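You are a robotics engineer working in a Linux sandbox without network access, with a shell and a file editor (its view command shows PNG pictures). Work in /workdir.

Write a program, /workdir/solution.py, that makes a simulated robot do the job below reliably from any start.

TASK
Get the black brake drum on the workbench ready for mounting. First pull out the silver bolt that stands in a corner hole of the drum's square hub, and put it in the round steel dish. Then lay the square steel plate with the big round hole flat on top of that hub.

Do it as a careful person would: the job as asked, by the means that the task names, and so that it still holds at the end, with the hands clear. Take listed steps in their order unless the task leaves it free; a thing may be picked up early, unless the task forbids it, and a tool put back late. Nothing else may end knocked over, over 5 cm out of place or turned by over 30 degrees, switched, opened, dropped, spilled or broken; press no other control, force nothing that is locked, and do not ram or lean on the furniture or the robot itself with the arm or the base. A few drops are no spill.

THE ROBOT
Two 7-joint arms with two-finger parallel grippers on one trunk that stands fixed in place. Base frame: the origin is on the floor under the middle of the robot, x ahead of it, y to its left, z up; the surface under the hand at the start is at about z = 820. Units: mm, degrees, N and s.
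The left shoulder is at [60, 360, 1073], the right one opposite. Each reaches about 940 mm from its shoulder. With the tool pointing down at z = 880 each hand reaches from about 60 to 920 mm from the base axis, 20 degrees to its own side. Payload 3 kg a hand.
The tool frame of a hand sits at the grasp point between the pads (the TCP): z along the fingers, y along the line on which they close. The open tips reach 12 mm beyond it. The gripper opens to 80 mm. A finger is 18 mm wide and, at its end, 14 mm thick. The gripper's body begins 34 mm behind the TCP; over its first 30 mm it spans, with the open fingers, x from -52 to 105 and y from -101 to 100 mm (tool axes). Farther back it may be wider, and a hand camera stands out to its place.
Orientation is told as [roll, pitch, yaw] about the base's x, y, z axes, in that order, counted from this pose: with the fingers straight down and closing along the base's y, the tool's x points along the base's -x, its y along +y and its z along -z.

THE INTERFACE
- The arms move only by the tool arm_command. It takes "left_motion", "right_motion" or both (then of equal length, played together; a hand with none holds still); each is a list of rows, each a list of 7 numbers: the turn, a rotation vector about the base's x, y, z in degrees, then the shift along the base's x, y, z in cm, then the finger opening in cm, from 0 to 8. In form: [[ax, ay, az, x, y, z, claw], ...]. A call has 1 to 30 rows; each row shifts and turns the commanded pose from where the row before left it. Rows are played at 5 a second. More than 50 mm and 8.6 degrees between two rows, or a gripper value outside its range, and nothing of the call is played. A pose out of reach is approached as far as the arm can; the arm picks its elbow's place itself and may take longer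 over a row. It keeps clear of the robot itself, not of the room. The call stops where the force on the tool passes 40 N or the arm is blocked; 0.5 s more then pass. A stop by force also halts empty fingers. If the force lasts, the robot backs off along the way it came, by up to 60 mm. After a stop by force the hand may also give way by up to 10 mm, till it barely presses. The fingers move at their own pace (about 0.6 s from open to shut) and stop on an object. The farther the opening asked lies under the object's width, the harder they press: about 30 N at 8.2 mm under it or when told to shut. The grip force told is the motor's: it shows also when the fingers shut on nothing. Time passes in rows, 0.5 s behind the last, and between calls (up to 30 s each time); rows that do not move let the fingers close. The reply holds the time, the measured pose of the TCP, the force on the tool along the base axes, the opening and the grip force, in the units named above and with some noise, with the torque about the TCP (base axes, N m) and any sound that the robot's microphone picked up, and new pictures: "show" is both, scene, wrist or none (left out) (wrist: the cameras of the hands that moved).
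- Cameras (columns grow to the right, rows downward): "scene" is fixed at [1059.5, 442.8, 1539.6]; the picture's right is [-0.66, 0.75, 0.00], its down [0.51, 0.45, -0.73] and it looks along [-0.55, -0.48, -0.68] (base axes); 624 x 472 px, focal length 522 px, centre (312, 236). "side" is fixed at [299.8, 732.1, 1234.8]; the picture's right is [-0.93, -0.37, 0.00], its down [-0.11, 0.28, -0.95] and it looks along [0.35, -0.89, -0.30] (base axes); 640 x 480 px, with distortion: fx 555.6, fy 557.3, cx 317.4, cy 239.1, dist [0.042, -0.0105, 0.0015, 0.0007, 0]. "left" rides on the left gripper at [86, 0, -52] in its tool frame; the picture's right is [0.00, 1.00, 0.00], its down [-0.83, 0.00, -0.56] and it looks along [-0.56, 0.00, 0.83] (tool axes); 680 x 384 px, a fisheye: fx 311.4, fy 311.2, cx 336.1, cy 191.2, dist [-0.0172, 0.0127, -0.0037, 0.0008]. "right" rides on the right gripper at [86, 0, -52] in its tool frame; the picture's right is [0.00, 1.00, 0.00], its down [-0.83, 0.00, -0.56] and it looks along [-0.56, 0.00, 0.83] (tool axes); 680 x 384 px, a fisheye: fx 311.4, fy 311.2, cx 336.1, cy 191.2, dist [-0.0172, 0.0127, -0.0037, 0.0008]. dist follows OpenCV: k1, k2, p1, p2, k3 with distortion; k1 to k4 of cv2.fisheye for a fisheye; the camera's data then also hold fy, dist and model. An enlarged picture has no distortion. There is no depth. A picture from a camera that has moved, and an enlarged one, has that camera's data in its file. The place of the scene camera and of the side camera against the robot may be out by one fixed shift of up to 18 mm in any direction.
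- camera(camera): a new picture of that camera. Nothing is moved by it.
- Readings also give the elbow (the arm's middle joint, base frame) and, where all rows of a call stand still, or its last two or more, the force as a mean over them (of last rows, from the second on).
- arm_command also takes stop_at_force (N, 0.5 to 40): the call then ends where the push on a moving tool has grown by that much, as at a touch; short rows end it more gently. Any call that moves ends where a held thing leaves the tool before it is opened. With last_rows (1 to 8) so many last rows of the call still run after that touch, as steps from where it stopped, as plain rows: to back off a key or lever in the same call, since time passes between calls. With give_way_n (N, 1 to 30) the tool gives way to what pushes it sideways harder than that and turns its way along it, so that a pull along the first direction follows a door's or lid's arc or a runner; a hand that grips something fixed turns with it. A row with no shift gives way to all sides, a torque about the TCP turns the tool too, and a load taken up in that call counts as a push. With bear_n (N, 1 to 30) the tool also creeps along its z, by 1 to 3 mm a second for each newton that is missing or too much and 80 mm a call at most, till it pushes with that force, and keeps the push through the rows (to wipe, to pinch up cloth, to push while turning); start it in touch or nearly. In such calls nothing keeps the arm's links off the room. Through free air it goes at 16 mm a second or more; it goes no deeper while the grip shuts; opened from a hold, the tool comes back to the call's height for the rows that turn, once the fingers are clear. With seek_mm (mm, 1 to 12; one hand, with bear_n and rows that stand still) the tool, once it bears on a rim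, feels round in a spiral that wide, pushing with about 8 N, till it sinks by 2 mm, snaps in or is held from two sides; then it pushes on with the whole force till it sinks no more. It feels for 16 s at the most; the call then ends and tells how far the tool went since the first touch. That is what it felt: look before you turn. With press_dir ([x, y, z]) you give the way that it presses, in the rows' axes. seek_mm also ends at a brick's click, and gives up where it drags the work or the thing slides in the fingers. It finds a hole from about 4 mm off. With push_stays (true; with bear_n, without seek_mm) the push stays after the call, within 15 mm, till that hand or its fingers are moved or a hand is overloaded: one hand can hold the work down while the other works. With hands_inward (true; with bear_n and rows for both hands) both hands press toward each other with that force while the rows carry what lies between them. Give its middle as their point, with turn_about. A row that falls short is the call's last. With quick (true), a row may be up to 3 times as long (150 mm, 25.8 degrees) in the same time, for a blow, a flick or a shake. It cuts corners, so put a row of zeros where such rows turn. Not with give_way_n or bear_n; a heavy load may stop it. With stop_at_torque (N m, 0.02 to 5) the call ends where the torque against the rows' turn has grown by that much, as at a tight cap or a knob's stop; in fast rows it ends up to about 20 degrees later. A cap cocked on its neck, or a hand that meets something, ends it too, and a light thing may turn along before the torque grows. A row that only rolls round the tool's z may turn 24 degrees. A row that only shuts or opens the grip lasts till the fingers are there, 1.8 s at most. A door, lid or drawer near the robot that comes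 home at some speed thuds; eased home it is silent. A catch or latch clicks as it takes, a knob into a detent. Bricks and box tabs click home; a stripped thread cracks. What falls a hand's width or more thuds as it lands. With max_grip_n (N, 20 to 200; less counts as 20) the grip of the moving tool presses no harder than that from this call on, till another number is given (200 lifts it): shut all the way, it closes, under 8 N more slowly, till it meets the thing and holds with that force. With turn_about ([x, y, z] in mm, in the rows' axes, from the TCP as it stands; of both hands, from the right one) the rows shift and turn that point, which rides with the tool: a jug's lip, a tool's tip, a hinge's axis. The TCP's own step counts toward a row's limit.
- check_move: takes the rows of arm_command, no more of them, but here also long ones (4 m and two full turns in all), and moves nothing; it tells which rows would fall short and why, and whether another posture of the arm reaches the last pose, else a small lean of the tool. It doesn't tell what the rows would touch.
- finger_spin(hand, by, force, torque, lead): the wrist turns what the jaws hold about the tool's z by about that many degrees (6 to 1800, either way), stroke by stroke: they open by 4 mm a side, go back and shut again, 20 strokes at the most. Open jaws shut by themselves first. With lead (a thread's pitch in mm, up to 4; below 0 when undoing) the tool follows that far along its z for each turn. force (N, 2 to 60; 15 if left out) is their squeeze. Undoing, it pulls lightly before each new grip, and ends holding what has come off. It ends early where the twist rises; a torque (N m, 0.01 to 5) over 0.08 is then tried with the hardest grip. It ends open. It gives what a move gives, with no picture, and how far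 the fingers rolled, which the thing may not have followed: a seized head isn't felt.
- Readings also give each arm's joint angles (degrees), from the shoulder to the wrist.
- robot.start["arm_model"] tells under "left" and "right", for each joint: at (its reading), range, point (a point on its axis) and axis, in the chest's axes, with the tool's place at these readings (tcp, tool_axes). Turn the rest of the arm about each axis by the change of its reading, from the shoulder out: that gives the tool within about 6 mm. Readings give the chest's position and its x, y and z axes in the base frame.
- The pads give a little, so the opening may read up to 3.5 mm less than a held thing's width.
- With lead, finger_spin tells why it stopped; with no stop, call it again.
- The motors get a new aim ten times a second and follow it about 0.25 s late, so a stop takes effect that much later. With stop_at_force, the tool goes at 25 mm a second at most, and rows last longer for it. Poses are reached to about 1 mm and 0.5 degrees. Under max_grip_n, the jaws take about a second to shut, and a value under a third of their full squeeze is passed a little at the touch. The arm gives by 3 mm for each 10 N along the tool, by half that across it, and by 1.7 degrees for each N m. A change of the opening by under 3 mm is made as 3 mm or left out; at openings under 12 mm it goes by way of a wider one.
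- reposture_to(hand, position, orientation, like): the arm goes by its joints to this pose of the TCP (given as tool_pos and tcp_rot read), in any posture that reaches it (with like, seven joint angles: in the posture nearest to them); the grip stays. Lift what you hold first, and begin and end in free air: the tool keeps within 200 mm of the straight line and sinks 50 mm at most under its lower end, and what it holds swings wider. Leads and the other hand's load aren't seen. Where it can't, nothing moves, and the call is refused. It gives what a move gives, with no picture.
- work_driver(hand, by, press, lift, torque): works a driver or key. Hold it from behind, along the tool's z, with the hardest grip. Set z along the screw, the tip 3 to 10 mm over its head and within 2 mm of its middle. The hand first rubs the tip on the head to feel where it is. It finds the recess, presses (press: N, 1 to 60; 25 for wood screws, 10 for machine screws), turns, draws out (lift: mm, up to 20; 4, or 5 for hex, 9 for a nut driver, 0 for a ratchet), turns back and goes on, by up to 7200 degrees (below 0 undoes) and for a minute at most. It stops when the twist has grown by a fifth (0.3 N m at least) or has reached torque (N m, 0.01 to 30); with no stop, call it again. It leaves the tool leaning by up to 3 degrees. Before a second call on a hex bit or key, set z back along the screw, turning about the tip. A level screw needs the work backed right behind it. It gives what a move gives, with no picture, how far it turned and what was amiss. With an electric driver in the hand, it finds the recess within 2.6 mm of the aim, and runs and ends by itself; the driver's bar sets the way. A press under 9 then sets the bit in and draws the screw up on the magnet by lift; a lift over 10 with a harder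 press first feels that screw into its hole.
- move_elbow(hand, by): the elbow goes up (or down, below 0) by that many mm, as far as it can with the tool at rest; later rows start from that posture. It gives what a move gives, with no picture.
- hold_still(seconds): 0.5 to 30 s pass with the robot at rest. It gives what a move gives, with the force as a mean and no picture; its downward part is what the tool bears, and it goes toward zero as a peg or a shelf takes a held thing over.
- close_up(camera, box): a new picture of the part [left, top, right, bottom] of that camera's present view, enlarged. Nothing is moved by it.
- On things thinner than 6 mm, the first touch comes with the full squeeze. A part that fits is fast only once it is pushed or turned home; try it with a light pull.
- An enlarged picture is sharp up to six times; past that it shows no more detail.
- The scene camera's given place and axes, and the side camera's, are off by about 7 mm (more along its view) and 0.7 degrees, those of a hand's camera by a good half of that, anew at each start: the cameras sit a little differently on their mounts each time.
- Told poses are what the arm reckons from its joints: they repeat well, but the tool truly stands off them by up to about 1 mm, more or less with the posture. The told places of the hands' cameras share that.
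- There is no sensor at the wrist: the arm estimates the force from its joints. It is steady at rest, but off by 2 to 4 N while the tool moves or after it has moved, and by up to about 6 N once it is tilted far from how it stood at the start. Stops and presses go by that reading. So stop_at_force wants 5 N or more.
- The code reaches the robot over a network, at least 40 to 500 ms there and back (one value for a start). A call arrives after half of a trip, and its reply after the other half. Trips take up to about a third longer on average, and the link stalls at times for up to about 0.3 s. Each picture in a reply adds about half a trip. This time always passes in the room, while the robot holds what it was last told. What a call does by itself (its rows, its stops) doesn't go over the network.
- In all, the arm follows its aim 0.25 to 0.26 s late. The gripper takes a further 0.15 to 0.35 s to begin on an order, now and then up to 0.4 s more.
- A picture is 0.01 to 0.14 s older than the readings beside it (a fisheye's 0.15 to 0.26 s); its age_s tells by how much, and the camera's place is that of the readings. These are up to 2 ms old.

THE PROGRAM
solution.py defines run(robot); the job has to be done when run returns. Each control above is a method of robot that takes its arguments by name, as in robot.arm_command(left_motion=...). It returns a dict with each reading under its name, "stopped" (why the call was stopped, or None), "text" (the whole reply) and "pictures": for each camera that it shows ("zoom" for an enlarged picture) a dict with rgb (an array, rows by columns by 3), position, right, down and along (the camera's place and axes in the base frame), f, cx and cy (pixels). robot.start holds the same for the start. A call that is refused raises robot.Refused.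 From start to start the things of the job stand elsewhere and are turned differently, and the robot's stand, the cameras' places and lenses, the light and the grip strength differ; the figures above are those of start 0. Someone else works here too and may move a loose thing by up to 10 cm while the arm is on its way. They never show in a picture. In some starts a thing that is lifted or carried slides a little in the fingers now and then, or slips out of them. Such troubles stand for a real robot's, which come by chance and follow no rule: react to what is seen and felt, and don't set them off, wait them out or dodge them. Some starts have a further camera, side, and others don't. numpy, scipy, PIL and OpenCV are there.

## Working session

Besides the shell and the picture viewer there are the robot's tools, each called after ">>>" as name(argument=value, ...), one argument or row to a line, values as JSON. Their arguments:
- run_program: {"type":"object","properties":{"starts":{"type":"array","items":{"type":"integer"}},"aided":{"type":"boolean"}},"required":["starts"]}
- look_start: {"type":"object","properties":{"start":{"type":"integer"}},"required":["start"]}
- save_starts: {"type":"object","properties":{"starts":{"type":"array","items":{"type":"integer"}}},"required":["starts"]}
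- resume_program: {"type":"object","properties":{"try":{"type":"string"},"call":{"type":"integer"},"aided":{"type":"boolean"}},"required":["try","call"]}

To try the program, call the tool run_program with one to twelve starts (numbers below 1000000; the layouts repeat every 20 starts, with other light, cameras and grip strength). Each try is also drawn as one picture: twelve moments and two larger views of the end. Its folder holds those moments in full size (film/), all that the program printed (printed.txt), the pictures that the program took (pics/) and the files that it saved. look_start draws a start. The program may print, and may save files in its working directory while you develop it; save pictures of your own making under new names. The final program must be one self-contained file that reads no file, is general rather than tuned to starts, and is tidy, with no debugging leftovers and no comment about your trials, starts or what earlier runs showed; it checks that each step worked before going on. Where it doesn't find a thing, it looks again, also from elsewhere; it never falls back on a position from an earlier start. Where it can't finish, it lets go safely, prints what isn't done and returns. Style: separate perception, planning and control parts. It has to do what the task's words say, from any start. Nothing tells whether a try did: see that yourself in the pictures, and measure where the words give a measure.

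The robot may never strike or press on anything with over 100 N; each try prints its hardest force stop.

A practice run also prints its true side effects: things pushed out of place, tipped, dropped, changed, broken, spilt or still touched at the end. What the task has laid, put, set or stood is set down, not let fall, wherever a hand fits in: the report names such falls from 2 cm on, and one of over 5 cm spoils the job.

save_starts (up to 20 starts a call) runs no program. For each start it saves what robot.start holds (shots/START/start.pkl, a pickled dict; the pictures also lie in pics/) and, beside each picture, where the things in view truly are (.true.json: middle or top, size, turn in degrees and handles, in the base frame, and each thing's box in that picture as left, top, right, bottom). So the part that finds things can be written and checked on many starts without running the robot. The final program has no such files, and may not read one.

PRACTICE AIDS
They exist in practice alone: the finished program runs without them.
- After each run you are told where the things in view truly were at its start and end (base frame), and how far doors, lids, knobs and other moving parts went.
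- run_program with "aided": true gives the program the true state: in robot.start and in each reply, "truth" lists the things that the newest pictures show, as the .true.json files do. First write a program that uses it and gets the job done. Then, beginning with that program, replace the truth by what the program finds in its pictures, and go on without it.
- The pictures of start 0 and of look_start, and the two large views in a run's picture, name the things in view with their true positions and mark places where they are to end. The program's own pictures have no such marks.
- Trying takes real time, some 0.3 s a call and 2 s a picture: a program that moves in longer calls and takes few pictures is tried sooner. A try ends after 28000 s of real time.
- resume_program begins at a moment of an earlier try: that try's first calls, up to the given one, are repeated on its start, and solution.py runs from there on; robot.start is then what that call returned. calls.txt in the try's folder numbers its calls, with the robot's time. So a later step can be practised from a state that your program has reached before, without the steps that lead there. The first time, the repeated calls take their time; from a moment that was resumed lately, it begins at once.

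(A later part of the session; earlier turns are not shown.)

```bash
cd /workdir && cat build.sh && wc -l src/*.py && cat src/a_head.py src/b1_see.py
```

```text
#!/bin/bash
cd /workdir/src; cat a_head.py b1_see.py b2_fit.py c_plan.py d_ctl.py e_job.py $1 > ../solution.py; python3 -m py_compile ../solution.py && wc -l ../solution.py
  140 src/a_head.py
  169 src/b1_see.py
  188 src/b2_fit.py
  321 src/c_plan.py
  134 src/d_ctl.py
  369 src/e_job.py
  108 src/x_aided.py
   24 src/x_dev.py
  115 src/x_pull.py
 1568 total
"""Get the brake drum ready: move the silver bolt from its hub to the dish, then lay the plate on the hub.

The plate is wider than the jaws open, so it is carried by spreading both fingers inside its big hole.
Parts of this file: geometry, perception, planning, control, and the job that ties them together.
Lengths are in mm, angles in degrees and forces in N; places are in the base frame.
"""
import itertools
from dataclasses import dataclass, field, replace
from functools import cached_property

import cv2
import numpy as np
from scipy import fft, ndimage
from scipy.linalg import block_diag
from scipy.optimize import least_squares
from scipy.spatial.transform import Rotation

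# ======================================================================================
# Geometry
# ======================================================================================

BENCH_Z = 820.0                     # as told; refined by touch

# Sizes of the parts. Heights count from the surface that a part stands on.
CORNER_HOLES = np.array([[32.0, 36.0], [-32.0, 36.0], [-32.0, -36.0], [32.0, -36.0]])
DRUM_RADIUS, DRUM_RIM, DRUM_FITTINGS = 124.3, 94.5, 120.0
HUB_HALF, HUB_TOP = (45.3, 49.3), 122.0
BOSS_RADIUS, BOSS_TOP = 22.4, 137.0
BOLT_TOP, BOLT_LENGTH, BOLT_HEAD, SHANK_RADIUS, FLANGE_RADIUS = 140.0, 41.0, 9.0, 5.0, 10.5
PLATE_HALF, PLATE_THICK, PLATE_RADIUS, BORE_RADIUS = (52.0, 56.0), 10.0, 72.0, 23.5
DISH_RADIUS, DISH_RIM, DISH_FLOOR_RADIUS, DISH_FLOOR = 73.0, 42.0, 61.0, 14.0
CLUTTER_TOP = 55.0                  # small things that lie about on the bench

# The hand, in its tool frame.
TIP_LENGTH, FINGER_HALF_WIDTH, FINGER_THICK = 12.0, 9.0, 14.0
TOOL_DOWN = np.diag([-1.0, 1.0, -1.0])
UP = np.array([0.0, 0.0, 1.0])
SIDES = ("left", "right")


class Trouble(Exception):
    """A step did not work; the text says what was noticed."""


def turn(axis, degrees):
    return Rotation.from_euler(axis, degrees, degrees=True).as_matrix()


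def heading(degrees):
    return np.array([np.cos(np.radians(degrees)), np.sin(np.radians(degrees)), 0.0])


def bearing(vector):
    return float(np.degrees(np.arctan2(vector[1], vector[0])))


def wrap(angle, period=360.0):
    return (angle + period / 2) % period - period / 2


def span(a, b):
    """Level distance between two points, or between rows of points."""
    return np.linalg.norm(np.asarray(a)[..., :2] - np.asarray(b)[..., :2], axis=-1)


@dataclass(frozen=True)
class Pose:
    """A pose of the tool. It leans only about the line on which the fingers close, so the pads stay upright.

    The yaw is not wrapped, which keeps track of the wrist's winding. A positive tilt raises the camera.
    """
    pos: np.ndarray
    yaw: float
    tilt: float = 0.0

    @property
    def axes(self):
        return turn("yz", [self.tilt, self.yaw]) @ TOOL_DOWN

    @property
    def tip_drop(self):
        """How far the lowest corner of the finger tips lies under the TCP."""
        tilt = np.radians(self.tilt)
        return TIP_LENGTH * np.cos(tilt) + FINGER_HALF_WIDTH * abs(np.sin(tilt))

    def to_base(self, points):
        return self.pos + np.asarray(points) @ self.axes.T

    def shifted(self, shift):
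        return replace(self, pos=self.pos + shift)

    def raised(self, height):
        return self.shifted(UP * height)

    def at_height(self, z):
        return self.raised(z - self.pos[2])

    def swung(self, centre, degrees):
        """This pose turned about the upright line through a point."""
        return Pose(centre + turn("z", degrees) @ (self.pos - centre), self.yaw + degrees, self.tilt)

    def towards(self, other, share):
        return Pose(self.pos + (other.pos - self.pos) * share, self.yaw + (other.yaw - self.yaw) * share,
                    self.tilt + (other.tilt - self.tilt) * share)


@dataclass(frozen=True)
class Place:
    """Where a part is: the middle of its underside, its axes, and how well a picture bears that out (0 to 1)."""
    pos: np.ndarray
    axes: np.ndarray = field(default_factory=lambda: np.eye(3))
    score: float = 0.0

    @property
    def yaw(self):
        return bearing(self.axes[:, 0])

    @property
    def lean(self):
        return float(np.degrees(np.arccos(np.clip(self.axes[2, 2], -1, 1))))

    def to_base(self, points):
        return self.pos + np.asarray(points) @ self.axes.T

    def above(self, height):
        return self.to_base(UP * height)

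    def laid_at(self, z):
        """This place, brought upright onto a surface at that height."""
        return Place(np.append(self.pos[:2], z), turn("z", self.yaw), self.score)

    def seen_from(self, frame):
        """This place in the frame of a tool pose or of another place."""
        return replace(self, pos=(self.pos - frame.pos) @ frame.axes, axes=frame.axes.T @ self.axes)

    def carried_by(self, frame):
        """The reverse of seen_from."""
        return replace(self, pos=frame.to_base(self.pos), axes=frame.axes @ self.axes)


# ======================================================================================
# Perception
# ======================================================================================

@dataclass(frozen=True)
class View:
    """A picture, with the place of its camera. The axes are the picture's right, its down and the line of sight."""
    picture: dict
    tone: np.ndarray
    pos: np.ndarray
    axes: np.ndarray

    @classmethod
    def of(cls, picture):
        grey = picture["rgb"].astype(np.float32).mean(axis=2)
        axes = Rotation.from_matrix(np.column_stack([picture[key] for key in ("right", "down", "along")]))
        return cls(picture, cv2.GaussianBlur(np.log(grey + 14), (0, 0), 0.6), np.array(picture["position"], float),
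                   axes.as_matrix())

    def remounted(self, mount):
        """The view with its camera shifted and turned in its own frame; mount holds the shift and the turn."""
        spin = Rotation.from_rotvec(mount[3:], degrees=True).as_matrix()
        return replace(self, pos=self.pos + self.axes @ mount[:3], axes=self.axes @ spin)

    def without(self, points):
        """The view with the region blanked out that the points enclose: what a held thing hides."""
        tone = self.tone.copy()
        cv2.fillConvexPoly(tone, cv2.convexHull(np.rint(self.project(points)).astype(np.int32)), np.nan)
        return replace(self, tone=tone)

    def project(self, points):
        x, y, z = np.moveaxis((np.asarray(points) - self.pos) @ self.axes, -1, 0)
        lens = self.picture
        if lens.get("model") == "fisheye":
            radius = np.hypot(x, y) + 1e-9
            angle = np.arctan2(radius, z)
            scale = angle * np.polyval([*lens["dist"][::-1], 1], np.minimum(angle, 1.5) ** 2) / radius
            u, v = x * scale, y * scale
        else:
            u, v = (np.clip(part / np.maximum(z, 1e-3), -2, 2) for part in (x, y))
            if "dist" in lens:
                k1, k2, p1, p2, k3 = lens["dist"]
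                r2 = u * u + v * v
                scale = np.polyval([k3, k2, k1, 1], r2)
                u, v = (u * scale + 2 * p1 * u * v + p2 * (r2 + 2 * u * u),
                        v * scale + 2 * p2 * u * v + p1 * (r2 + 2 * v * v))
        return np.stack([lens["cx"] + lens["f"] * u, lens["cy"] + lens.get("fy", lens["f"]) * v], axis=-1)

    def sample(self, points, image=None):
        """The tones (or the values of another image) at a grid of points; NaN outside the picture."""
        pixels = self.project(points).astype(np.float32)
        return cv2.remap(self.tone if image is None else image, pixels[..., 0], pixels[..., 1], cv2.INTER_LINEAR,
                         borderValue=(np.nan,) * 3)


@dataclass(frozen=True)
class Outline:
    """Points on level edges of a part, in its own frame. Where `signed`, the normal points from dark to bright."""
    points: np.ndarray
    normals: np.ndarray
    signed: np.ndarray
    weights: np.ndarray

    def __add__(self, other):
        return Outline(*(np.concatenate(pair) for pair in zip(vars(self).values(), vars(other).values())))

    def __getitem__(self, chosen):
        return Outline(*(values[chosen] for values in vars(self).values()))


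def edge(points, normals, height, inside, weight):
    """A closed edge with outward normals. inside: 1 if it is brighter there, -1 if darker, 0 if either may be."""
    count = len(points)
    return Outline(np.column_stack([points, np.full(count, height)]),
                   np.column_stack([normals, np.zeros(count)]) * (-inside or 1),
                   np.full(count, bool(inside)), np.full(count, weight / count))


def circle(radius, height, inside=0, weight=1.0, centre=(0, 0)):
    angles = np.linspace(0, 2 * np.pi, int(np.clip(radius * 1.6, 14, 90)), endpoint=False)
    normals = np.column_stack([np.cos(angles), np.sin(angles)])
    return edge(centre + radius * normals, normals, height, inside, weight)


def square(half, height, inside, weight, corner):
    points, normals = [], []
    for sx, sy in itertools.product((1, -1), repeat=2):
        x, y = half[0] - corner, half[1] - corner
        bend = [(np.cos(a), np.sin(a)) for a in np.radians((20, 45, 70))]
        way = [(1, 0)] * 8 + bend + [(0, 1)] * 8
        steps = (np.arange(8) + 0.5) / 8
        core = [(x, y * s) for s in steps] + [(x, y)] * 3 + [(x * s, y) for s in steps]
        points.append((np.array(core) + corner * np.array(way)) * (sx, sy))
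        normals.append(np.array(way) * (sx, sy))
    return edge(np.vstack(points), np.vstack(normals), height, inside, weight)


def corner_holes(radius, height, weight):
    holes = [circle(radius, height, -1, weight / 4, centre) for centre in CORNER_HOLES]
    return sum(holes[1:], holes[0])


@dataclass(frozen=True)
class Part:
    """How a part looks from close by and from afar, and the score that it reaches at least from afar."""
    name: str
    top: float
    outline: Outline
    rough_outline: Outline
    rough_score: float
    yaws: tuple = tuple(np.arange(0.0, 180.0, 3.0))


HUB_EDGES = (corner_holes(5.0, HUB_TOP, 0.35) + square(HUB_HALF, HUB_TOP, 1, 0.4, 14.5)
             + circle(BOSS_RADIUS, BOSS_TOP - 4, 1, 0.25))
PLATE_EDGES = (corner_holes(5.8, PLATE_THICK, 0.4) + square(PLATE_HALF, PLATE_THICK, 0, 0.35, 12.5)
               + circle(BORE_RADIUS, PLATE_THICK, 0, 0.25))
DISH_EDGES = circle(DISH_RADIUS + 1.2, DISH_RIM, 0, 0.6) + circle(DISH_FLOOR_RADIUS + 2, DISH_FLOOR - 1.5, 0, 0.4)
DRUM = Part("drum", HUB_TOP, HUB_EDGES, HUB_EDGES + circle(DRUM_RADIUS, DRUM_RIM, 0, 0.5), 0.42)
PLATE = Part("plate", PLATE_THICK, PLATE_EDGES, PLATE_EDGES, 0.55)
DISH = Part("dish", DISH_FLOOR, DISH_EDGES, DISH_EDGES, 0.55, (0.0,))
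SURE = 0.62                         # the share of an outline that has to fit in a close view


def level_grid(low, high, step):
    """Points of a level grid between two corners, at the height of the first; rows run along x, columns along y."""
    x, y = np.meshgrid(np.arange(low[0], high[0], step), np.arange(low[1], high[1], step), indexing="ij")
    return np.dstack([x, y, np.full(x.shape, low[2])])


def edge_field(view, grid, faint=0.02):
    """The direction of the edge at each point of the grid as a complex number, of length near 1 for a clear edge."""
    tone = cv2.GaussianBlur(view.sample(grid), (0, 0), 0.8)
    along_x, along_y = np.gradient(tone)
    slope = np.nan_to_num(along_x + 1j * along_y)
    return (slope / np.sqrt(abs(slope) ** 2 + faint ** 2)).astype(np.complex64)


def search(view, outline, low, high, step, yaws=(0.0,), count=1):
    """The best places of an upright part between two corners; the first corner gives the height it stands at."""
    margin = span(outline.points, (0, 0)).max() + 3 * step
    grid = level_grid(np.subtract(low, (margin, margin, 0)), np.add(high, (margin, margin, 0)), step)
    shape = [fft.next_fast_len(size) for size in grid.shape[:2]]
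    layers = []
    for height, signed in sorted(set(zip(outline.points[:, 2], outline.signed))):
        edges = edge_field(view, grid + height * UP)
        chosen = (outline.points[:, 2] == height) & (outline.signed == signed)
        edges = edges if signed else ndimage.gaussian_filter(edges ** 2, 1.0)
        layers.append((outline[chosen], 1 if signed else 2, fft.fft2(edges, shape) / outline.weights.sum()))
    scores = []
    for yaw in yaws:
        spectrum, spin = 0, np.exp(1j * np.radians(yaw))
        for part, power, edges in layers:
            cells = (part.points[:, 0] + 1j * part.points[:, 1]) * spin / step
            template = np.zeros(shape, np.complex64)
            np.add.at(template, (np.rint(cells.real).astype(int), np.rint(cells.imag).astype(int)),
                      part.weights * ((part.normals[:, 0] + 1j * part.normals[:, 1]) * spin) ** power)
            spectrum = spectrum + edges * np.conj(fft.fft2(template))
        scores.append(fft.ifft2(spectrum).real[:grid.shape[0], :grid.shape[1]])
    best, best_yaw = np.max(scores, axis=0), np.take(yaws, np.argmax(scores, axis=0))
    best[np.any((grid < low)[..., :2] | (grid > high)[..., :2], axis=-1)] = -1
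    places = []
    for _ in range(count):
        cell = np.unravel_index(np.argmax(best), best.shape)
        places.append(Place(grid[cell], turn("z", best_yaw[cell]), float(best[cell])))
        best[span(grid, grid[cell]) < margin / 2] = -1
    return places
```

```bash
cd /workdir && cat src/b2_fit.py
```

```text
@dataclass(frozen=True)
class Match:
    """Points of an outline, and the edges that were found for them in a view: a pixel and the way across it."""
    outline: Outline
    pixels: np.ndarray
    across: np.ndarray

    def __getitem__(self, chosen):
        return Match(self.outline[chosen], self.pixels[chosen], self.across[chosen])

    def misses(self, view, place):
        return ((view.project(place.to_base(self.outline.points)) - self.pixels) * self.across).sum(axis=1)


def trace(view, outline, place, within):
    """Looks for the edge of each point of the outline, up to `within` mm to either side of where it should be."""
    offsets = np.arange(-within - 0.4, within + 0.5, 0.2)
    lines = place.to_base(outline.points[:, None] + offsets[:, None] * outline.normals[:, None])
    pixels = view.project(lines)
    stride = np.linalg.norm(pixels[:, -1] - pixels[:, 0], axis=1) / len(offsets) + 1e-9
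    slope = np.nan_to_num(ndimage.gaussian_filter1d(view.sample(lines), 1.5, axis=1, order=1, mode="nearest")) / stride[:, None]
    slope = np.where(outline.signed[:, None], slope, abs(slope))
    peaks = (slope == ndimage.maximum_filter1d(slope, 3, axis=1)) & (slope > 0.015) & (abs(offsets) <= within)
    best = np.argmax(peaks * slope * np.exp(-(offsets / within) ** 2), axis=1)
    found = np.flatnonzero(peaks.any(axis=1))
    points = lines[found, best[found]]
    along = view.project(points + np.cross(UP, outline.normals[found]) @ place.axes.T * 0.5) - view.project(points)
    across = along[:, ::-1] * (1, -1) / np.linalg.norm(along, axis=1, keepdims=True)
    return Match(outline[found], pixels[found, best[found]], across)


def nudged(place, change):
    """The place shifted by change[:3], and turned by the rotation vector change[3:]."""
    return replace(place, pos=place.pos + change[:3],
                   axes=Rotation.from_rotvec(change[3:], degrees=True).as_matrix() @ place.axes)


def weighed(match, misses, pixel_noise=0.7, worth=12.0):
    """Residuals in which stray edges count for little, and a whole outline as much as `worth` sure points."""
    return np.sign(misses) * np.sqrt(worth * match.outline.weights * np.log1p((misses / pixel_noise) ** 2))


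def refine(view, outline, guess, leeway):
    """Fits the outline to the edges in the view. leeway: how far each of the six values of a nudge may be off."""
    change = np.zeros(6)
    for within in (4.0, 3.0, 2.0, 1.4):
        match = trace(view, outline, nudged(guess, change * leeway), within)
        change = least_squares(lambda c: np.append(
            weighed(match, match.misses(view, nudged(guess, c * leeway)), within / 2), c), change, max_nfev=12).x
    place = nudged(guess, change * leeway)
    match = match[abs(match.misses(view, place)) < 1.3]
    shown = outline.weights[np.isfinite(view.sample(place.to_base(outline.points)[None])[0])].sum()
    return replace(place, score=float(match.outline.weights.sum() / max(shown, outline.weights.sum() / 3))), match


def locate(view, outline, near, within, heights=(0.0,), yaws=np.arange(0.0, 180.0, 4.0), lean=0.3):
    """The place of a part up to `within` mm from a point, at about one of the heights over it, and its match."""
    corner = np.array([within, within, 0.0])
    guess = max((search(view, outline, near + height * UP - corner, near + height * UP + corner, 1.5, yaws)[0]
                 for height in heights), key=lambda place: place.score)
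    guesses = [guess, nudged(guess, np.array([0, 0, 0, 0, 0, 90]))] if np.ptp(yaws) > 90 else [guess]
    leeway = np.array([10, 10, 5, lean, lean, 10])
    return max((refine(view, outline, guess, leeway) for guess in guesses), key=lambda fit: fit[0].score)


class Eye:
    """The camera on one hand. It learns how it truly sits from views, from several sides, of parts that stand still.

    Its state holds the camera's mount, and then the x, y and yaw of the part that it saw last.
    """

    def __init__(self):
        self.state = np.zeros(9)
        self.covariance = np.diag([2.5, 2.5, 6.0, 0.3, 0.3, 0.3, 1e3, 1e3, 1e3]) ** 2
        self.trained = False

    def view(self, picture):
        return View.of(picture).remounted(self.state[:6])

    def find(self, picture, part, near, within):
        """The place of an upright part that stands at the height of `near`, or None."""
        heights = (0.0,) if self.trained else (-12.0, -6.0, 0.0, 6.0, 12.0)
        place, match = locate(self.view(picture), part.outline, near, within, heights, part.yaws)
        if place.score < SURE or abs(place.pos[2] - near[2]) > (5 if self.trained else 22):
            return None
        self.learn(View.of(picture), match, place, near[2])
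        return Place(np.append(self.state[6:8], near[2]), turn("z", self.state[8]), place.score)

    def learn(self, view, match, place, z):
        """Takes in a sighting, as a further one of the last part unless that would fit badly."""
        def residuals(state, mean, root):
            part = Place(np.append(state[6:8], z), turn("z", state[8]))
            misses = match.misses(view.remounted(state[:6]), part) * np.sqrt(20 * match.outline.weights)
            return np.append(misses, root @ (state - mean))

        start = np.array([*self.state[:6], *place.pos[:2], place.yaw])
        last = np.append(self.state[:8], place.yaw + wrap(self.state[8] - place.yaw, 180))
        priors = ((start, block_diag(self.covariance[:6, :6], 1e4 * np.eye(3))),
                  (last, self.covariance + np.diag([0] * 6 + [0.2, 0.2, 0.05])))
        anew, again = (least_squares(residuals, start, args=(mean, np.linalg.cholesky(np.linalg.inv(spread)).T))
                       for mean, spread in priors)
        fit = again if again.cost < anew.cost + 8 else anew
        self.state, self.covariance, self.trained = fit.x, np.linalg.inv(fit.jac.T @ fit.jac), True


def rough_places(view, part, z, count=3):
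    """Likely places of a part anywhere on the bench, best first."""
    places = search(view, part.rough_outline, (150, -950, z), (1150, 950, z), 2.5, part.yaws[::2], 12)
    if part is DISH:
        places = [replace(place, score=place.score + glitter(view, place.above(DISH_FLOOR + 8))) for place in places]
    return sorted((place for place in places if place.score > part.rough_score), key=lambda place: -place.score)[:count]


def glitter(view, centre):
    """How much detail, other than plain edges, there is about a point. The shiny dish has a lot, painted rings none."""
    grid = level_grid(centre - (60, 60, 0), centre + (60, 60, 0), 2.0)
    edges = edge_field(view, grid, 0.03)
    detail = ndimage.gaussian_filter(abs(edges) ** 2, 4) - abs(ndimage.gaussian_filter(edges ** 2, 4))
    return float(detail[span(grid, centre) < 50].mean())


def open_holes(view, drum):
    """Tells for each corner hole of the hub whether the view shows it empty: dark, against a lighter rim."""
    def tones(radius, centre):
        return view.sample(drum.to_base(circle(radius, HUB_TOP, centre=centre).points)[None])

    return np.array([np.percentile(tones(7.5, hole), 25) - np.median(tones(3, hole)) > 0.35 for hole in CORNER_HOLES])


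@dataclass(frozen=True)
class Chart:
    """Which cells of a level grid are taken."""
    grid: np.ndarray
    taken: np.ndarray

    @property
    def step(self):
        return self.grid[1, 0, 0] - self.grid[0, 0, 0]

    @cached_property
    def distances(self):
        return ndimage.distance_transform_edt(np.pad(~self.taken, 1))[1:-1, 1:-1] * self.step

    def room(self, points):
        """The distance of points from the nearest taken cell."""
        cells = (np.asarray(points) - self.grid[0, 0])[..., :2] / self.step
        return ndimage.map_coordinates(self.distances, np.moveaxis(cells, -1, 0), order=1)


def dish_chart(view, dish):
    """What lies on the floor of the dish, told by its fine detail from the smooth sheen of the steel."""
    middle = dish.above(DISH_FLOOR + 4)
    grid = level_grid(middle - (70, 70, 0), middle + (70, 70, 0), 0.5)
    tone = view.sample(grid)
    fine = ndimage.gaussian_filter(tone, 1.0) - ndimage.gaussian_filter(tone, 3.5)
    busy = ~(ndimage.gaussian_filter(fine ** 2, 3) < 0.04 ** 2) & (span(grid, middle) < DISH_FLOOR_RADIUS - 5)
    brush = cv2.getStructuringElement(cv2.MORPH_ELLIPSE, (11, 11))
    things = cv2.morphologyEx(cv2.morphologyEx(np.uint8(busy), cv2.MORPH_CLOSE, brush), cv2.MORPH_OPEN, brush)
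    return Chart(grid, (things > 0) | (span(grid, middle) > DISH_FLOOR_RADIUS))


def bench_chart(view, plate):
    """The bare bench: the smooth region round the plate, with its own place. Painted lines are passed over."""
    grid = level_grid((100, -950, plate.pos[2]), (1200, 950), 4.0)
    colours = view.sample(grid, np.log(view.picture["rgb"].astype(np.float32) + 14))
    seen = np.isfinite(colours).all(axis=2)
    colours = ndimage.median_filter(np.nan_to_num(colours), (5, 5, 1))
    tone = colours.mean(axis=2, keepdims=True)
    slopes = ndimage.gaussian_gradient_magnitude(np.dstack([tone, 4 * (colours - tone)]), 0.8, axes=(0, 1))
    regions = ndimage.label(ndimage.binary_opening(seen & (slopes.max(axis=2) < 0.07), iterations=2))[0]
    votes = np.bincount(regions[abs(span(grid, plate.pos) - PLATE_RADIUS - 20) < 10], minlength=2)
    own = span(grid, plate.pos) < PLATE_RADIUS + 12
    return Chart(grid, (regions != 1 + np.argmax(votes[1:])) & ~own)


def sight_held_plate(view, expected):
    """The place of the plate, which is about where expected and may lean, or None."""
    place, _ = locate(view, PLATE.outline, expected.pos, 9, yaws=expected.yaw + np.arange(-14, 15, 2.0), lean=4.0)
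    return place if place.score > 0.5 else None


def has_stayed(view, outline, place):
    """Whether an outline is still at its place, though the view may show only a part of it."""
    match = trace(view, outline, place, 2.0)
    shown = np.isfinite(view.sample(place.to_base(outline.points)[None])[0])
    return match.outline.weights.sum() >= 0.6 * outline.weights[shown].sum()
```

```bash
cd /workdir && cat src/c_plan.py
```

```text
# ======================================================================================
# Planning
# ======================================================================================

def box_points(xs, ys, zs):
    return np.array(list(itertools.product(xs, ys, zs)), float)


HAND_POINTS = np.vstack([
    box_points((-34, 0, 34), np.linspace(-102, 102, 11), (-34, -72, -110)),     # body
    box_points((-53,), (-22, 0, 22), (-34, -62, -90)),                          # box on its front
    box_points((64, 85, 106), (-20, 0, 20), (-34, -72)),                        # camera
])
PLATE_HULL = np.vstack([square(np.add(PLATE_HALF, 2), height, 0, 1, 14).points for height in (-1, PLATE_THICK + 1)])
CAMERA_PLACE = (86.0, 0.0, -52.0)
WRIST_BACK, WRIST_OFFSET, LINK_RADIUS = 207.0, 88.0, 65.0
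WRIST_REACH = (228.0, 706.0)        # nearest and farthest distance of the wrist from the shoulder
WINDING = {"left": (-198.0, 108.0), "right": (-108.0, 198.0)}   # yaw against the arm's own direction
HOVER, OVER_BOSS = 55.0, 22.0       # heights from which a thing is approached
THREAD_START, UNSCREW = 13.0, 60.0  # the lift at which the bolt's thread catches, and the turn allowed to free it
BOLT_OPENING, BOLT_RELEASE, SPREAD = 34.0, 26.0, 42.0


def finger_points(opening):
    half = opening / 2
    return box_points((-FINGER_HALF_WIDTH, 0, FINGER_HALF_WIDTH),
                      (-half - FINGER_THICK, -half, half, half + FINGER_THICK), (TIP_LENGTH, 0, -16))


def post_gap(points, centre, radius, top):
    """Distance of points from an upright cylinder that stands on the bench; negative inside."""
    out, up = span(points, centre) - radius, points[:, 2] - top
    return np.where((out > 0) & (up > 0), np.hypot(out, up), np.maximum(out, up))


@dataclass
class World:
    """What is known of the things on the bench."""
    drum: Place = None
    dish: Place = None
    plate: Place = None
    bench: Chart = None

    def gap(self, points, floor=0.0):
        """Least distance of the points from the drum, the dish, and a level that high over the bench."""
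        gaps = [points[:, 2] - BENCH_Z - floor]
        if self.drum is not None:
            gaps += [post_gap(points, self.drum.pos, radius, BENCH_Z + top) for radius, top in (
                (DRUM_RADIUS, DRUM_RIM + 5), (DRUM_RADIUS - 8, DRUM_FITTINGS),
                (np.hypot(*HUB_HALF) - 4, HUB_TOP), (BOSS_RADIUS, BOSS_TOP))]
        if self.dish is not None:
            gaps.append(self.dish_gap(points))
        return float(np.min(gaps))

    def dish_gap(self, points):
        """The dish is hollow: a floor, and a wall that slopes out to the rim."""
        radius, height = span(points, self.dish.pos), points[:, 2] - BENCH_Z
        wall = np.interp(height, (DISH_FLOOR, DISH_RIM), (DISH_FLOOR_RADIUS, DISH_RADIUS - 2))
        beside = np.maximum(wall - radius, radius - DISH_RADIUS - 2)
        over = height - DISH_RIM
        from_wall = np.where((beside > 0) & (over > 0), np.hypot(beside, over), np.maximum(beside, over))
        return np.where(radius < wall, np.minimum(from_wall, height - DISH_FLOOR), from_wall)

    def clutter_risk(self, points):
        """How deep the points reach into the space that small things on the bench may take up."""
        if self.bench is None:
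            return 0.0
        doubt = np.clip(1 - self.bench.room(points) / 20, 0, 1)
        return float(np.max(doubt * np.maximum(BENCH_Z + CLUTTER_TOP - points[:, 2], 0)))


class Reach:
    """A rough model of what one arm can do. It ranks poses; the robot's own check has the last word."""

    def __init__(self, side, start):
        self.side = side
        in_chest = np.array(start["arm_model"][side]["point"][0])
        self.shoulder = np.array(start["chest position"]) + in_chest @ np.array(start["chest axes"])

    def direction(self, point):
        return bearing(np.asarray(point)[:2] - self.shoulder[:2])

    def yaws(self, point, step):
        low, high = WINDING[self.side]
        return self.direction(point) + np.arange(np.ceil(low / step), np.floor(high / step) + 1) * step

    def wrist(self, pose):
        along = pose.axes[:, 2]
        top = pose.pos - WRIST_BACK * along
        out = top - self.shoulder
        out = out - (out @ along) * along
        return top - WRIST_OFFSET * out / np.linalg.norm(out)

    def strain(self, *poses):
        """Zero for easy poses, growing near the arm's limits, and infinite past them."""
        worst = 0.0
        for pose in poses:
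            distance = np.linalg.norm(self.wrist(pose) - self.shoulder)
            winding = pose.yaw - self.direction(pose.pos)
            spare = min(distance - WRIST_REACH[0], WRIST_REACH[1] - distance)
            spare_turn = min(winding - WINDING[self.side][0], WINDING[self.side][1] - winding)
            if spare < 0 or spare_turn < -1:
                return np.inf
            sideways = abs(pose.tilt * np.sin(np.radians(winding)))
            worst = max(worst, max(0, 1 - spare / 20) + max(0, 1 - spare_turn / 20) * 0.6 + sideways / 30)
        return worst

    def crowding(self, pose, world, least=6.0):
        """Zero where hand and forearm are well clear of everything, and infinite nearer than `least`."""
        hand = pose.to_base(HAND_POINTS)
        wrist = self.wrist(pose)
        forearm = wrist + np.linspace(0, 0.5, 6)[:, None] * (self.shoulder + 150 * UP - wrist)
        gap = min(world.gap(hand), world.gap(forearm) - LINK_RADIUS)
        return np.inf if gap < least else 2 * max(0, 1 - gap / 22) + world.clutter_risk(hand) / 5

    def drawn_in(self, pose):
        """The pose brought near enough to the shoulder for the tool to turn freely."""
        return pose.shifted(-heading(self.direction(pose.pos)) * max(0.0, span(pose.pos, self.shoulder) - 620))

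    def lookouts(self):
        """High poses from which the hand camera, one after another, sees all that the arm can reach."""
        for swing, tilt in itertools.product((0, -40, 40), (-10, 20)):
            yield Pose(self.shoulder + 520 * heading(swing) + 70 * UP, swing, tilt)

    def rest(self):
        """Where the hand waits, out of the way of the other arm and of the cameras."""
        out = 25.0 if self.side == "left" else -25.0
        return Pose(self.shoulder + 310 * heading(out) + 150 * UP, out)


def ranked(options):
    """The plans of (cost, plan) pairs, cheapest first, without the impossible ones."""
    return [plan for cost, plan in sorted(options, key=lambda option: option[0]) if np.isfinite(cost)]


def look_poses(reach, world, target, winding=0.0, height=110.0, angle=30.0):
    """Poses, with about the given winding, whose camera sees the target at about that angle from the tool's z."""
    options = []
    for off, tilt, back in itertools.product(range(-60, 61, 15), (0, -12, -24, 15), (-45, -20, 0, 40, 80, 130)):
        yaw = reach.direction(target) + winding + off
        pose = Pose(target + height * UP - back * heading(yaw), yaw, tilt)
        while world.gap(pose.to_base(np.vstack([HAND_POINTS, finger_points(80)])), CLUTTER_TOP) < 35:
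            pose = pose.raised(15)
        sight = target - pose.to_base(CAMERA_PLACE)
        slant = np.degrees(np.arctan2(sight @ heading(yaw), -sight[2]))
        cost = abs(off) / 30 + abs(tilt) / 30 + abs(slant + tilt - angle) / 10 + abs(slant) / 40
        options.append((cost + reach.strain(pose), pose))
    return ranked(options)


def bolt_grasps(reach, world, head):
    """(cost, pose) of grasps of the bolt's head, whose top is at `head`, with room left to unscrew it.

    A lowered camera lets the bolt be laid down flatter later.
    """
    for yaw, tilt in itertools.product(reach.yaws(head, 10), (-25, -20, -10, 0, 10, 20, 30)):
        pose = Pose(head + heading(yaw) * (TIP_LENGTH - 4) * np.sin(np.radians(tilt)), yaw, tilt)
        pose = pose.at_height(head[2] - BOLT_HEAD + 1.5 - 0.03 * abs(tilt) + pose.tip_drop)
        undone = pose.raised(THREAD_START).swung(head, UNSCREW)
        boss_gap = post_gap(pose.to_base(finger_points(BOLT_OPENING)), world.drum.pos, BOSS_RADIUS, np.inf).min()
        cost = reach.strain(pose, pose.raised(HOVER), undone, undone.raised(HOVER))
        if boss_gap > 4 and np.isfinite(cost):
            cost += reach.crowding(pose, world) + reach.crowding(undone, world)
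            yield cost + abs(tilt + 20) / 25 + max(0, 1 - boss_gap / 12), pose


def touch_pose(pose, point):
    """The pose, turned like `pose`, that has the lowest edge of the shut finger tips at a point."""
    return pose.shifted(point - pose.to_base((-FINGER_HALF_WIDTH * np.sign(pose.tilt), 0, TIP_LENGTH)))


def bolt_layings(reach, world, bolt, chart):
    """Poses that lay the held bolt into the dish, as flat as can be and on a free part of its floor.

    bolt: the place of its tip in the tool frame. chart: what lies in the dish.
    """
    floor = world.dish.above(DISH_FLOOR)
    spots = floor + box_points(np.arange(-44, 45, 4), np.arange(-44, 45, 4), (0,))
    spots = spots[span(spots, floor) < 45]
    along, radii = np.array([-22, -12, 0, 10, 18]), np.array([4, 5, 6, FLANGE_RADIUS, 9])
    options = []
    for yaw, tilt in itertools.product(reach.yaws(floor, 15), (30, 20, 10, 0, -10)):
        hold = Pose(np.zeros(3), yaw, tilt)
        held = bolt.carried_by(hold)
        way = heading(bearing(held.axes[:, 2]))
        free = (chart.room(spots[:, None] + along[:, None] * way) - radii).min(axis=1)
        drop = SHANK_RADIUS * np.sin(np.radians(held.lean)) if held.lean < 75 else FLANGE_RADIUS - 3
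        for index in np.argsort(-free)[:6]:
            pose = hold.shifted(spots[index] - way * BOLT_LENGTH / 2 + drop * UP - held.pos)
            if world.dish_gap(pose.to_base(finger_points(BOLT_RELEASE))).min() > 2:
                cost = reach.strain(pose, pose.raised(HOVER)) + reach.crowding(pose, world)
                options.append((cost + abs(90 - held.lean) / 25 + max(0, 9 - free[index]) / 2, pose))
    return ranked(options)


def spread_depth(tilt):
    """How deep the finger tips go into the plate's hole: little, so that the boss can enter it from below."""
    return min(6.0 + abs(tilt) / 7, PLATE_THICK - 1)


def plate_grasp(plate, yaw, tilt):
    """The pose that has the finger tips in the middle of the plate's hole."""
    pose = Pose(plate.above(PLATE_THICK), yaw, tilt)
    lean = np.radians(tilt)
    pose = pose.shifted(heading(yaw) * (TIP_LENGTH - 2) * np.sin(lean))
    return pose.raised(pose.tip_drop - spread_depth(tilt))


def pose_for_plate(held, pose, goal):
    """The pose, with the yaw and tilt of `pose`, that brings the middle of the held plate to `goal`."""
    return pose.shifted(goal - held.carried_by(pose).pos)


def plate_grasps(reach, world, plate, tilts):
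    """(cost, pose) of every way in which one arm can take the plate."""
    for yaw, tilt in itertools.product(reach.yaws(plate.pos, 10), tilts):
        pose = plate_grasp(plate, yaw, tilt)
        cost = reach.strain(pose, pose.raised(HOVER))
        if np.isfinite(cost):
            cost += reach.crowding(pose, world) + abs(tilt) / 12
        if np.isfinite(cost):
            yield cost, pose


def hub_layings(reach, world, held, grasp):
    """(cost, pose) of the ways to hold the plate over the boss with its corner holes over those of the hub."""
    twist = wrap(world.drum.yaw - held.carried_by(grasp).yaw, 180)
    for extra in (-360, -180, 0, 180, 360):
        pose = pose_for_plate(held, replace(grasp, yaw=grasp.yaw + twist + extra), world.drum.above(BOSS_TOP))
        yield reach.strain(pose, pose.raised(OVER_BOSS)) + abs(twist + extra) / 150, pose


@dataclass(frozen=True)
class Transfer:
    """One move of the plate: "mount" puts it on the hub, "lift" and "slide" bring it to a handier spot."""
    kind: str
    reach: Reach
    grasp: Pose
    laying: Pose


def mounts(reach, world):
    """(cost, transfer) of the ways in which one arm can bring the plate straight onto the hub."""
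    for cost, grasp in plate_grasps(reach, world, world.plate, (0, -8, 8, -15, 15)):
        for more, laying in hub_layings(reach, world, world.plate.seen_from(grasp), grasp):
            yield cost + more, Transfer("mount", reach, grasp, laying)


def relay_spots(reaches, world):
    """(cost, point) of bare spots of the bench, by how well an arm can bring the plate from there onto the hub."""
    spots = world.bench.grid[::4, ::4].reshape(-1, 3)
    rooms = world.bench.room(spots)
    bare = (rooms > PLATE_RADIUS + 8) & (span(spots, world.drum.pos) > DRUM_RADIUS + 115)
    onto = [min(reach.strain(Pose(world.drum.above(BOSS_TOP + 40), reach.direction(world.drum.pos), tilt)) + abs(tilt) / 10
                for tilt in (0, -8, -15)) for reach in reaches]
    for spot, room in zip(spots[bare], rooms[bare]):
        handy = min(cost + 2 * reach.strain(Pose(spot + 30 * UP, reach.direction(spot))) for cost, reach in zip(onto, reaches))
        nearer = min(span(spot, reach.shoulder) for reach in reaches) < 760
        if span(spot, world.plate.pos) > 50 and nearer:
            yield min(handy, 6.0) + max(0, 110 - room) / 15 + span(spot, world.plate.pos) / 300, spot


def relays(reach, world, spots):
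    """(cost, transfer) of the ways in which one arm can bring the plate to one of the spots; sliding is preferred."""
    plate = world.plate
    grasps = sorted(plate_grasps(reach, world, plate, (0, -10, 10, -18, 18, 24, 30, 35)), key=lambda option: option[0])
    firm = [option for option in grasps if abs(option[1].tilt) < 20]
    least_room = min(PLATE_RADIUS + 5, world.bench.room(plate.pos[None])[0] - 4)
    found = 0
    for spot_cost, spot in spots:
        can_slide = world.bench.room(np.linspace(plate.pos, spot, 20)).min() > least_room
        for (cost, grasp), twist in itertools.product((grasps if can_slide else firm)[:6], (0, -30, 30, -60, 60)):
            laying = pose_for_plate(plate.seen_from(grasp), replace(grasp, yaw=grasp.yaw + twist), spot)
            low = [grasp.towards(laying, share) for share in ((0.33, 0.67, 1) if can_slide else (1,))]
            cost += spot_cost + reach.strain(*low, laying.raised(HOVER)) + abs(twist) / 60 + (0 if can_slide else 2)
            if np.isfinite(cost):
                cost += max(reach.crowding(pose, world) for pose in low)
                found += np.isfinite(cost)
                yield cost, Transfer("slide" if can_slide else "lift", reach, grasp, laying)
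        if found > 300:
            return


def transfers(reaches, world, may_relay=True):
    """The ways to move the plate next, best first."""
    options = [option for reach in reaches for option in mounts(reach, world)]
    if may_relay and world.bench is not None and min((cost for cost, _ in options), default=np.inf) > 4:
        spots = sorted(relay_spots(reaches, world), key=lambda option: option[0])
        options += [(cost + 3, transfer) for reach in reaches for cost, transfer in relays(reach, world, spots)]
    return ranked(options)


def path_poses(waypoints):
    """Poses at short steps along the waypoints."""
    for a, b in zip(waypoints, waypoints[1:]):
        steps = int(max(np.linalg.norm(b.pos - a.pos) / 25, abs(b.yaw - a.yaw) / 12)) + 2
        yield from (a.towards(b, share) for share in np.linspace(0, 1, steps))


def route(reach, world, start, goal, load=(), gap=20.0):
    """Waypoints from start to goal: straight if that is clear, else over the top, no higher than needed.

    Far out, the arm draws in before it turns the tool. load: points of a held thing in the tool frame.
    """
    points = np.vstack([HAND_POINTS, finger_points(40), *load])

    def lifted(waypoints):
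        for z in np.arange(min(start.pos[2], goal.pos[2]), BENCH_Z + 400, 10):
            high = [pose.at_height(max(z, pose.pos[2])) for pose in waypoints]
            if all(world.gap(pose.to_base(points), CLUTTER_TOP) >= gap for pose in path_poses(high)):
                break
        return [*high, goal]

    inner = reach.drawn_in(start), reach.drawn_in(goal)
    for vias in ((), inner[1:], inner[:1], inner):
        waypoints = lifted([start, *vias, goal])
        if np.isfinite(reach.strain(*list(path_poses(waypoints))[1:-1])):
            return waypoints
    return lifted([start, *inner, goal])
```

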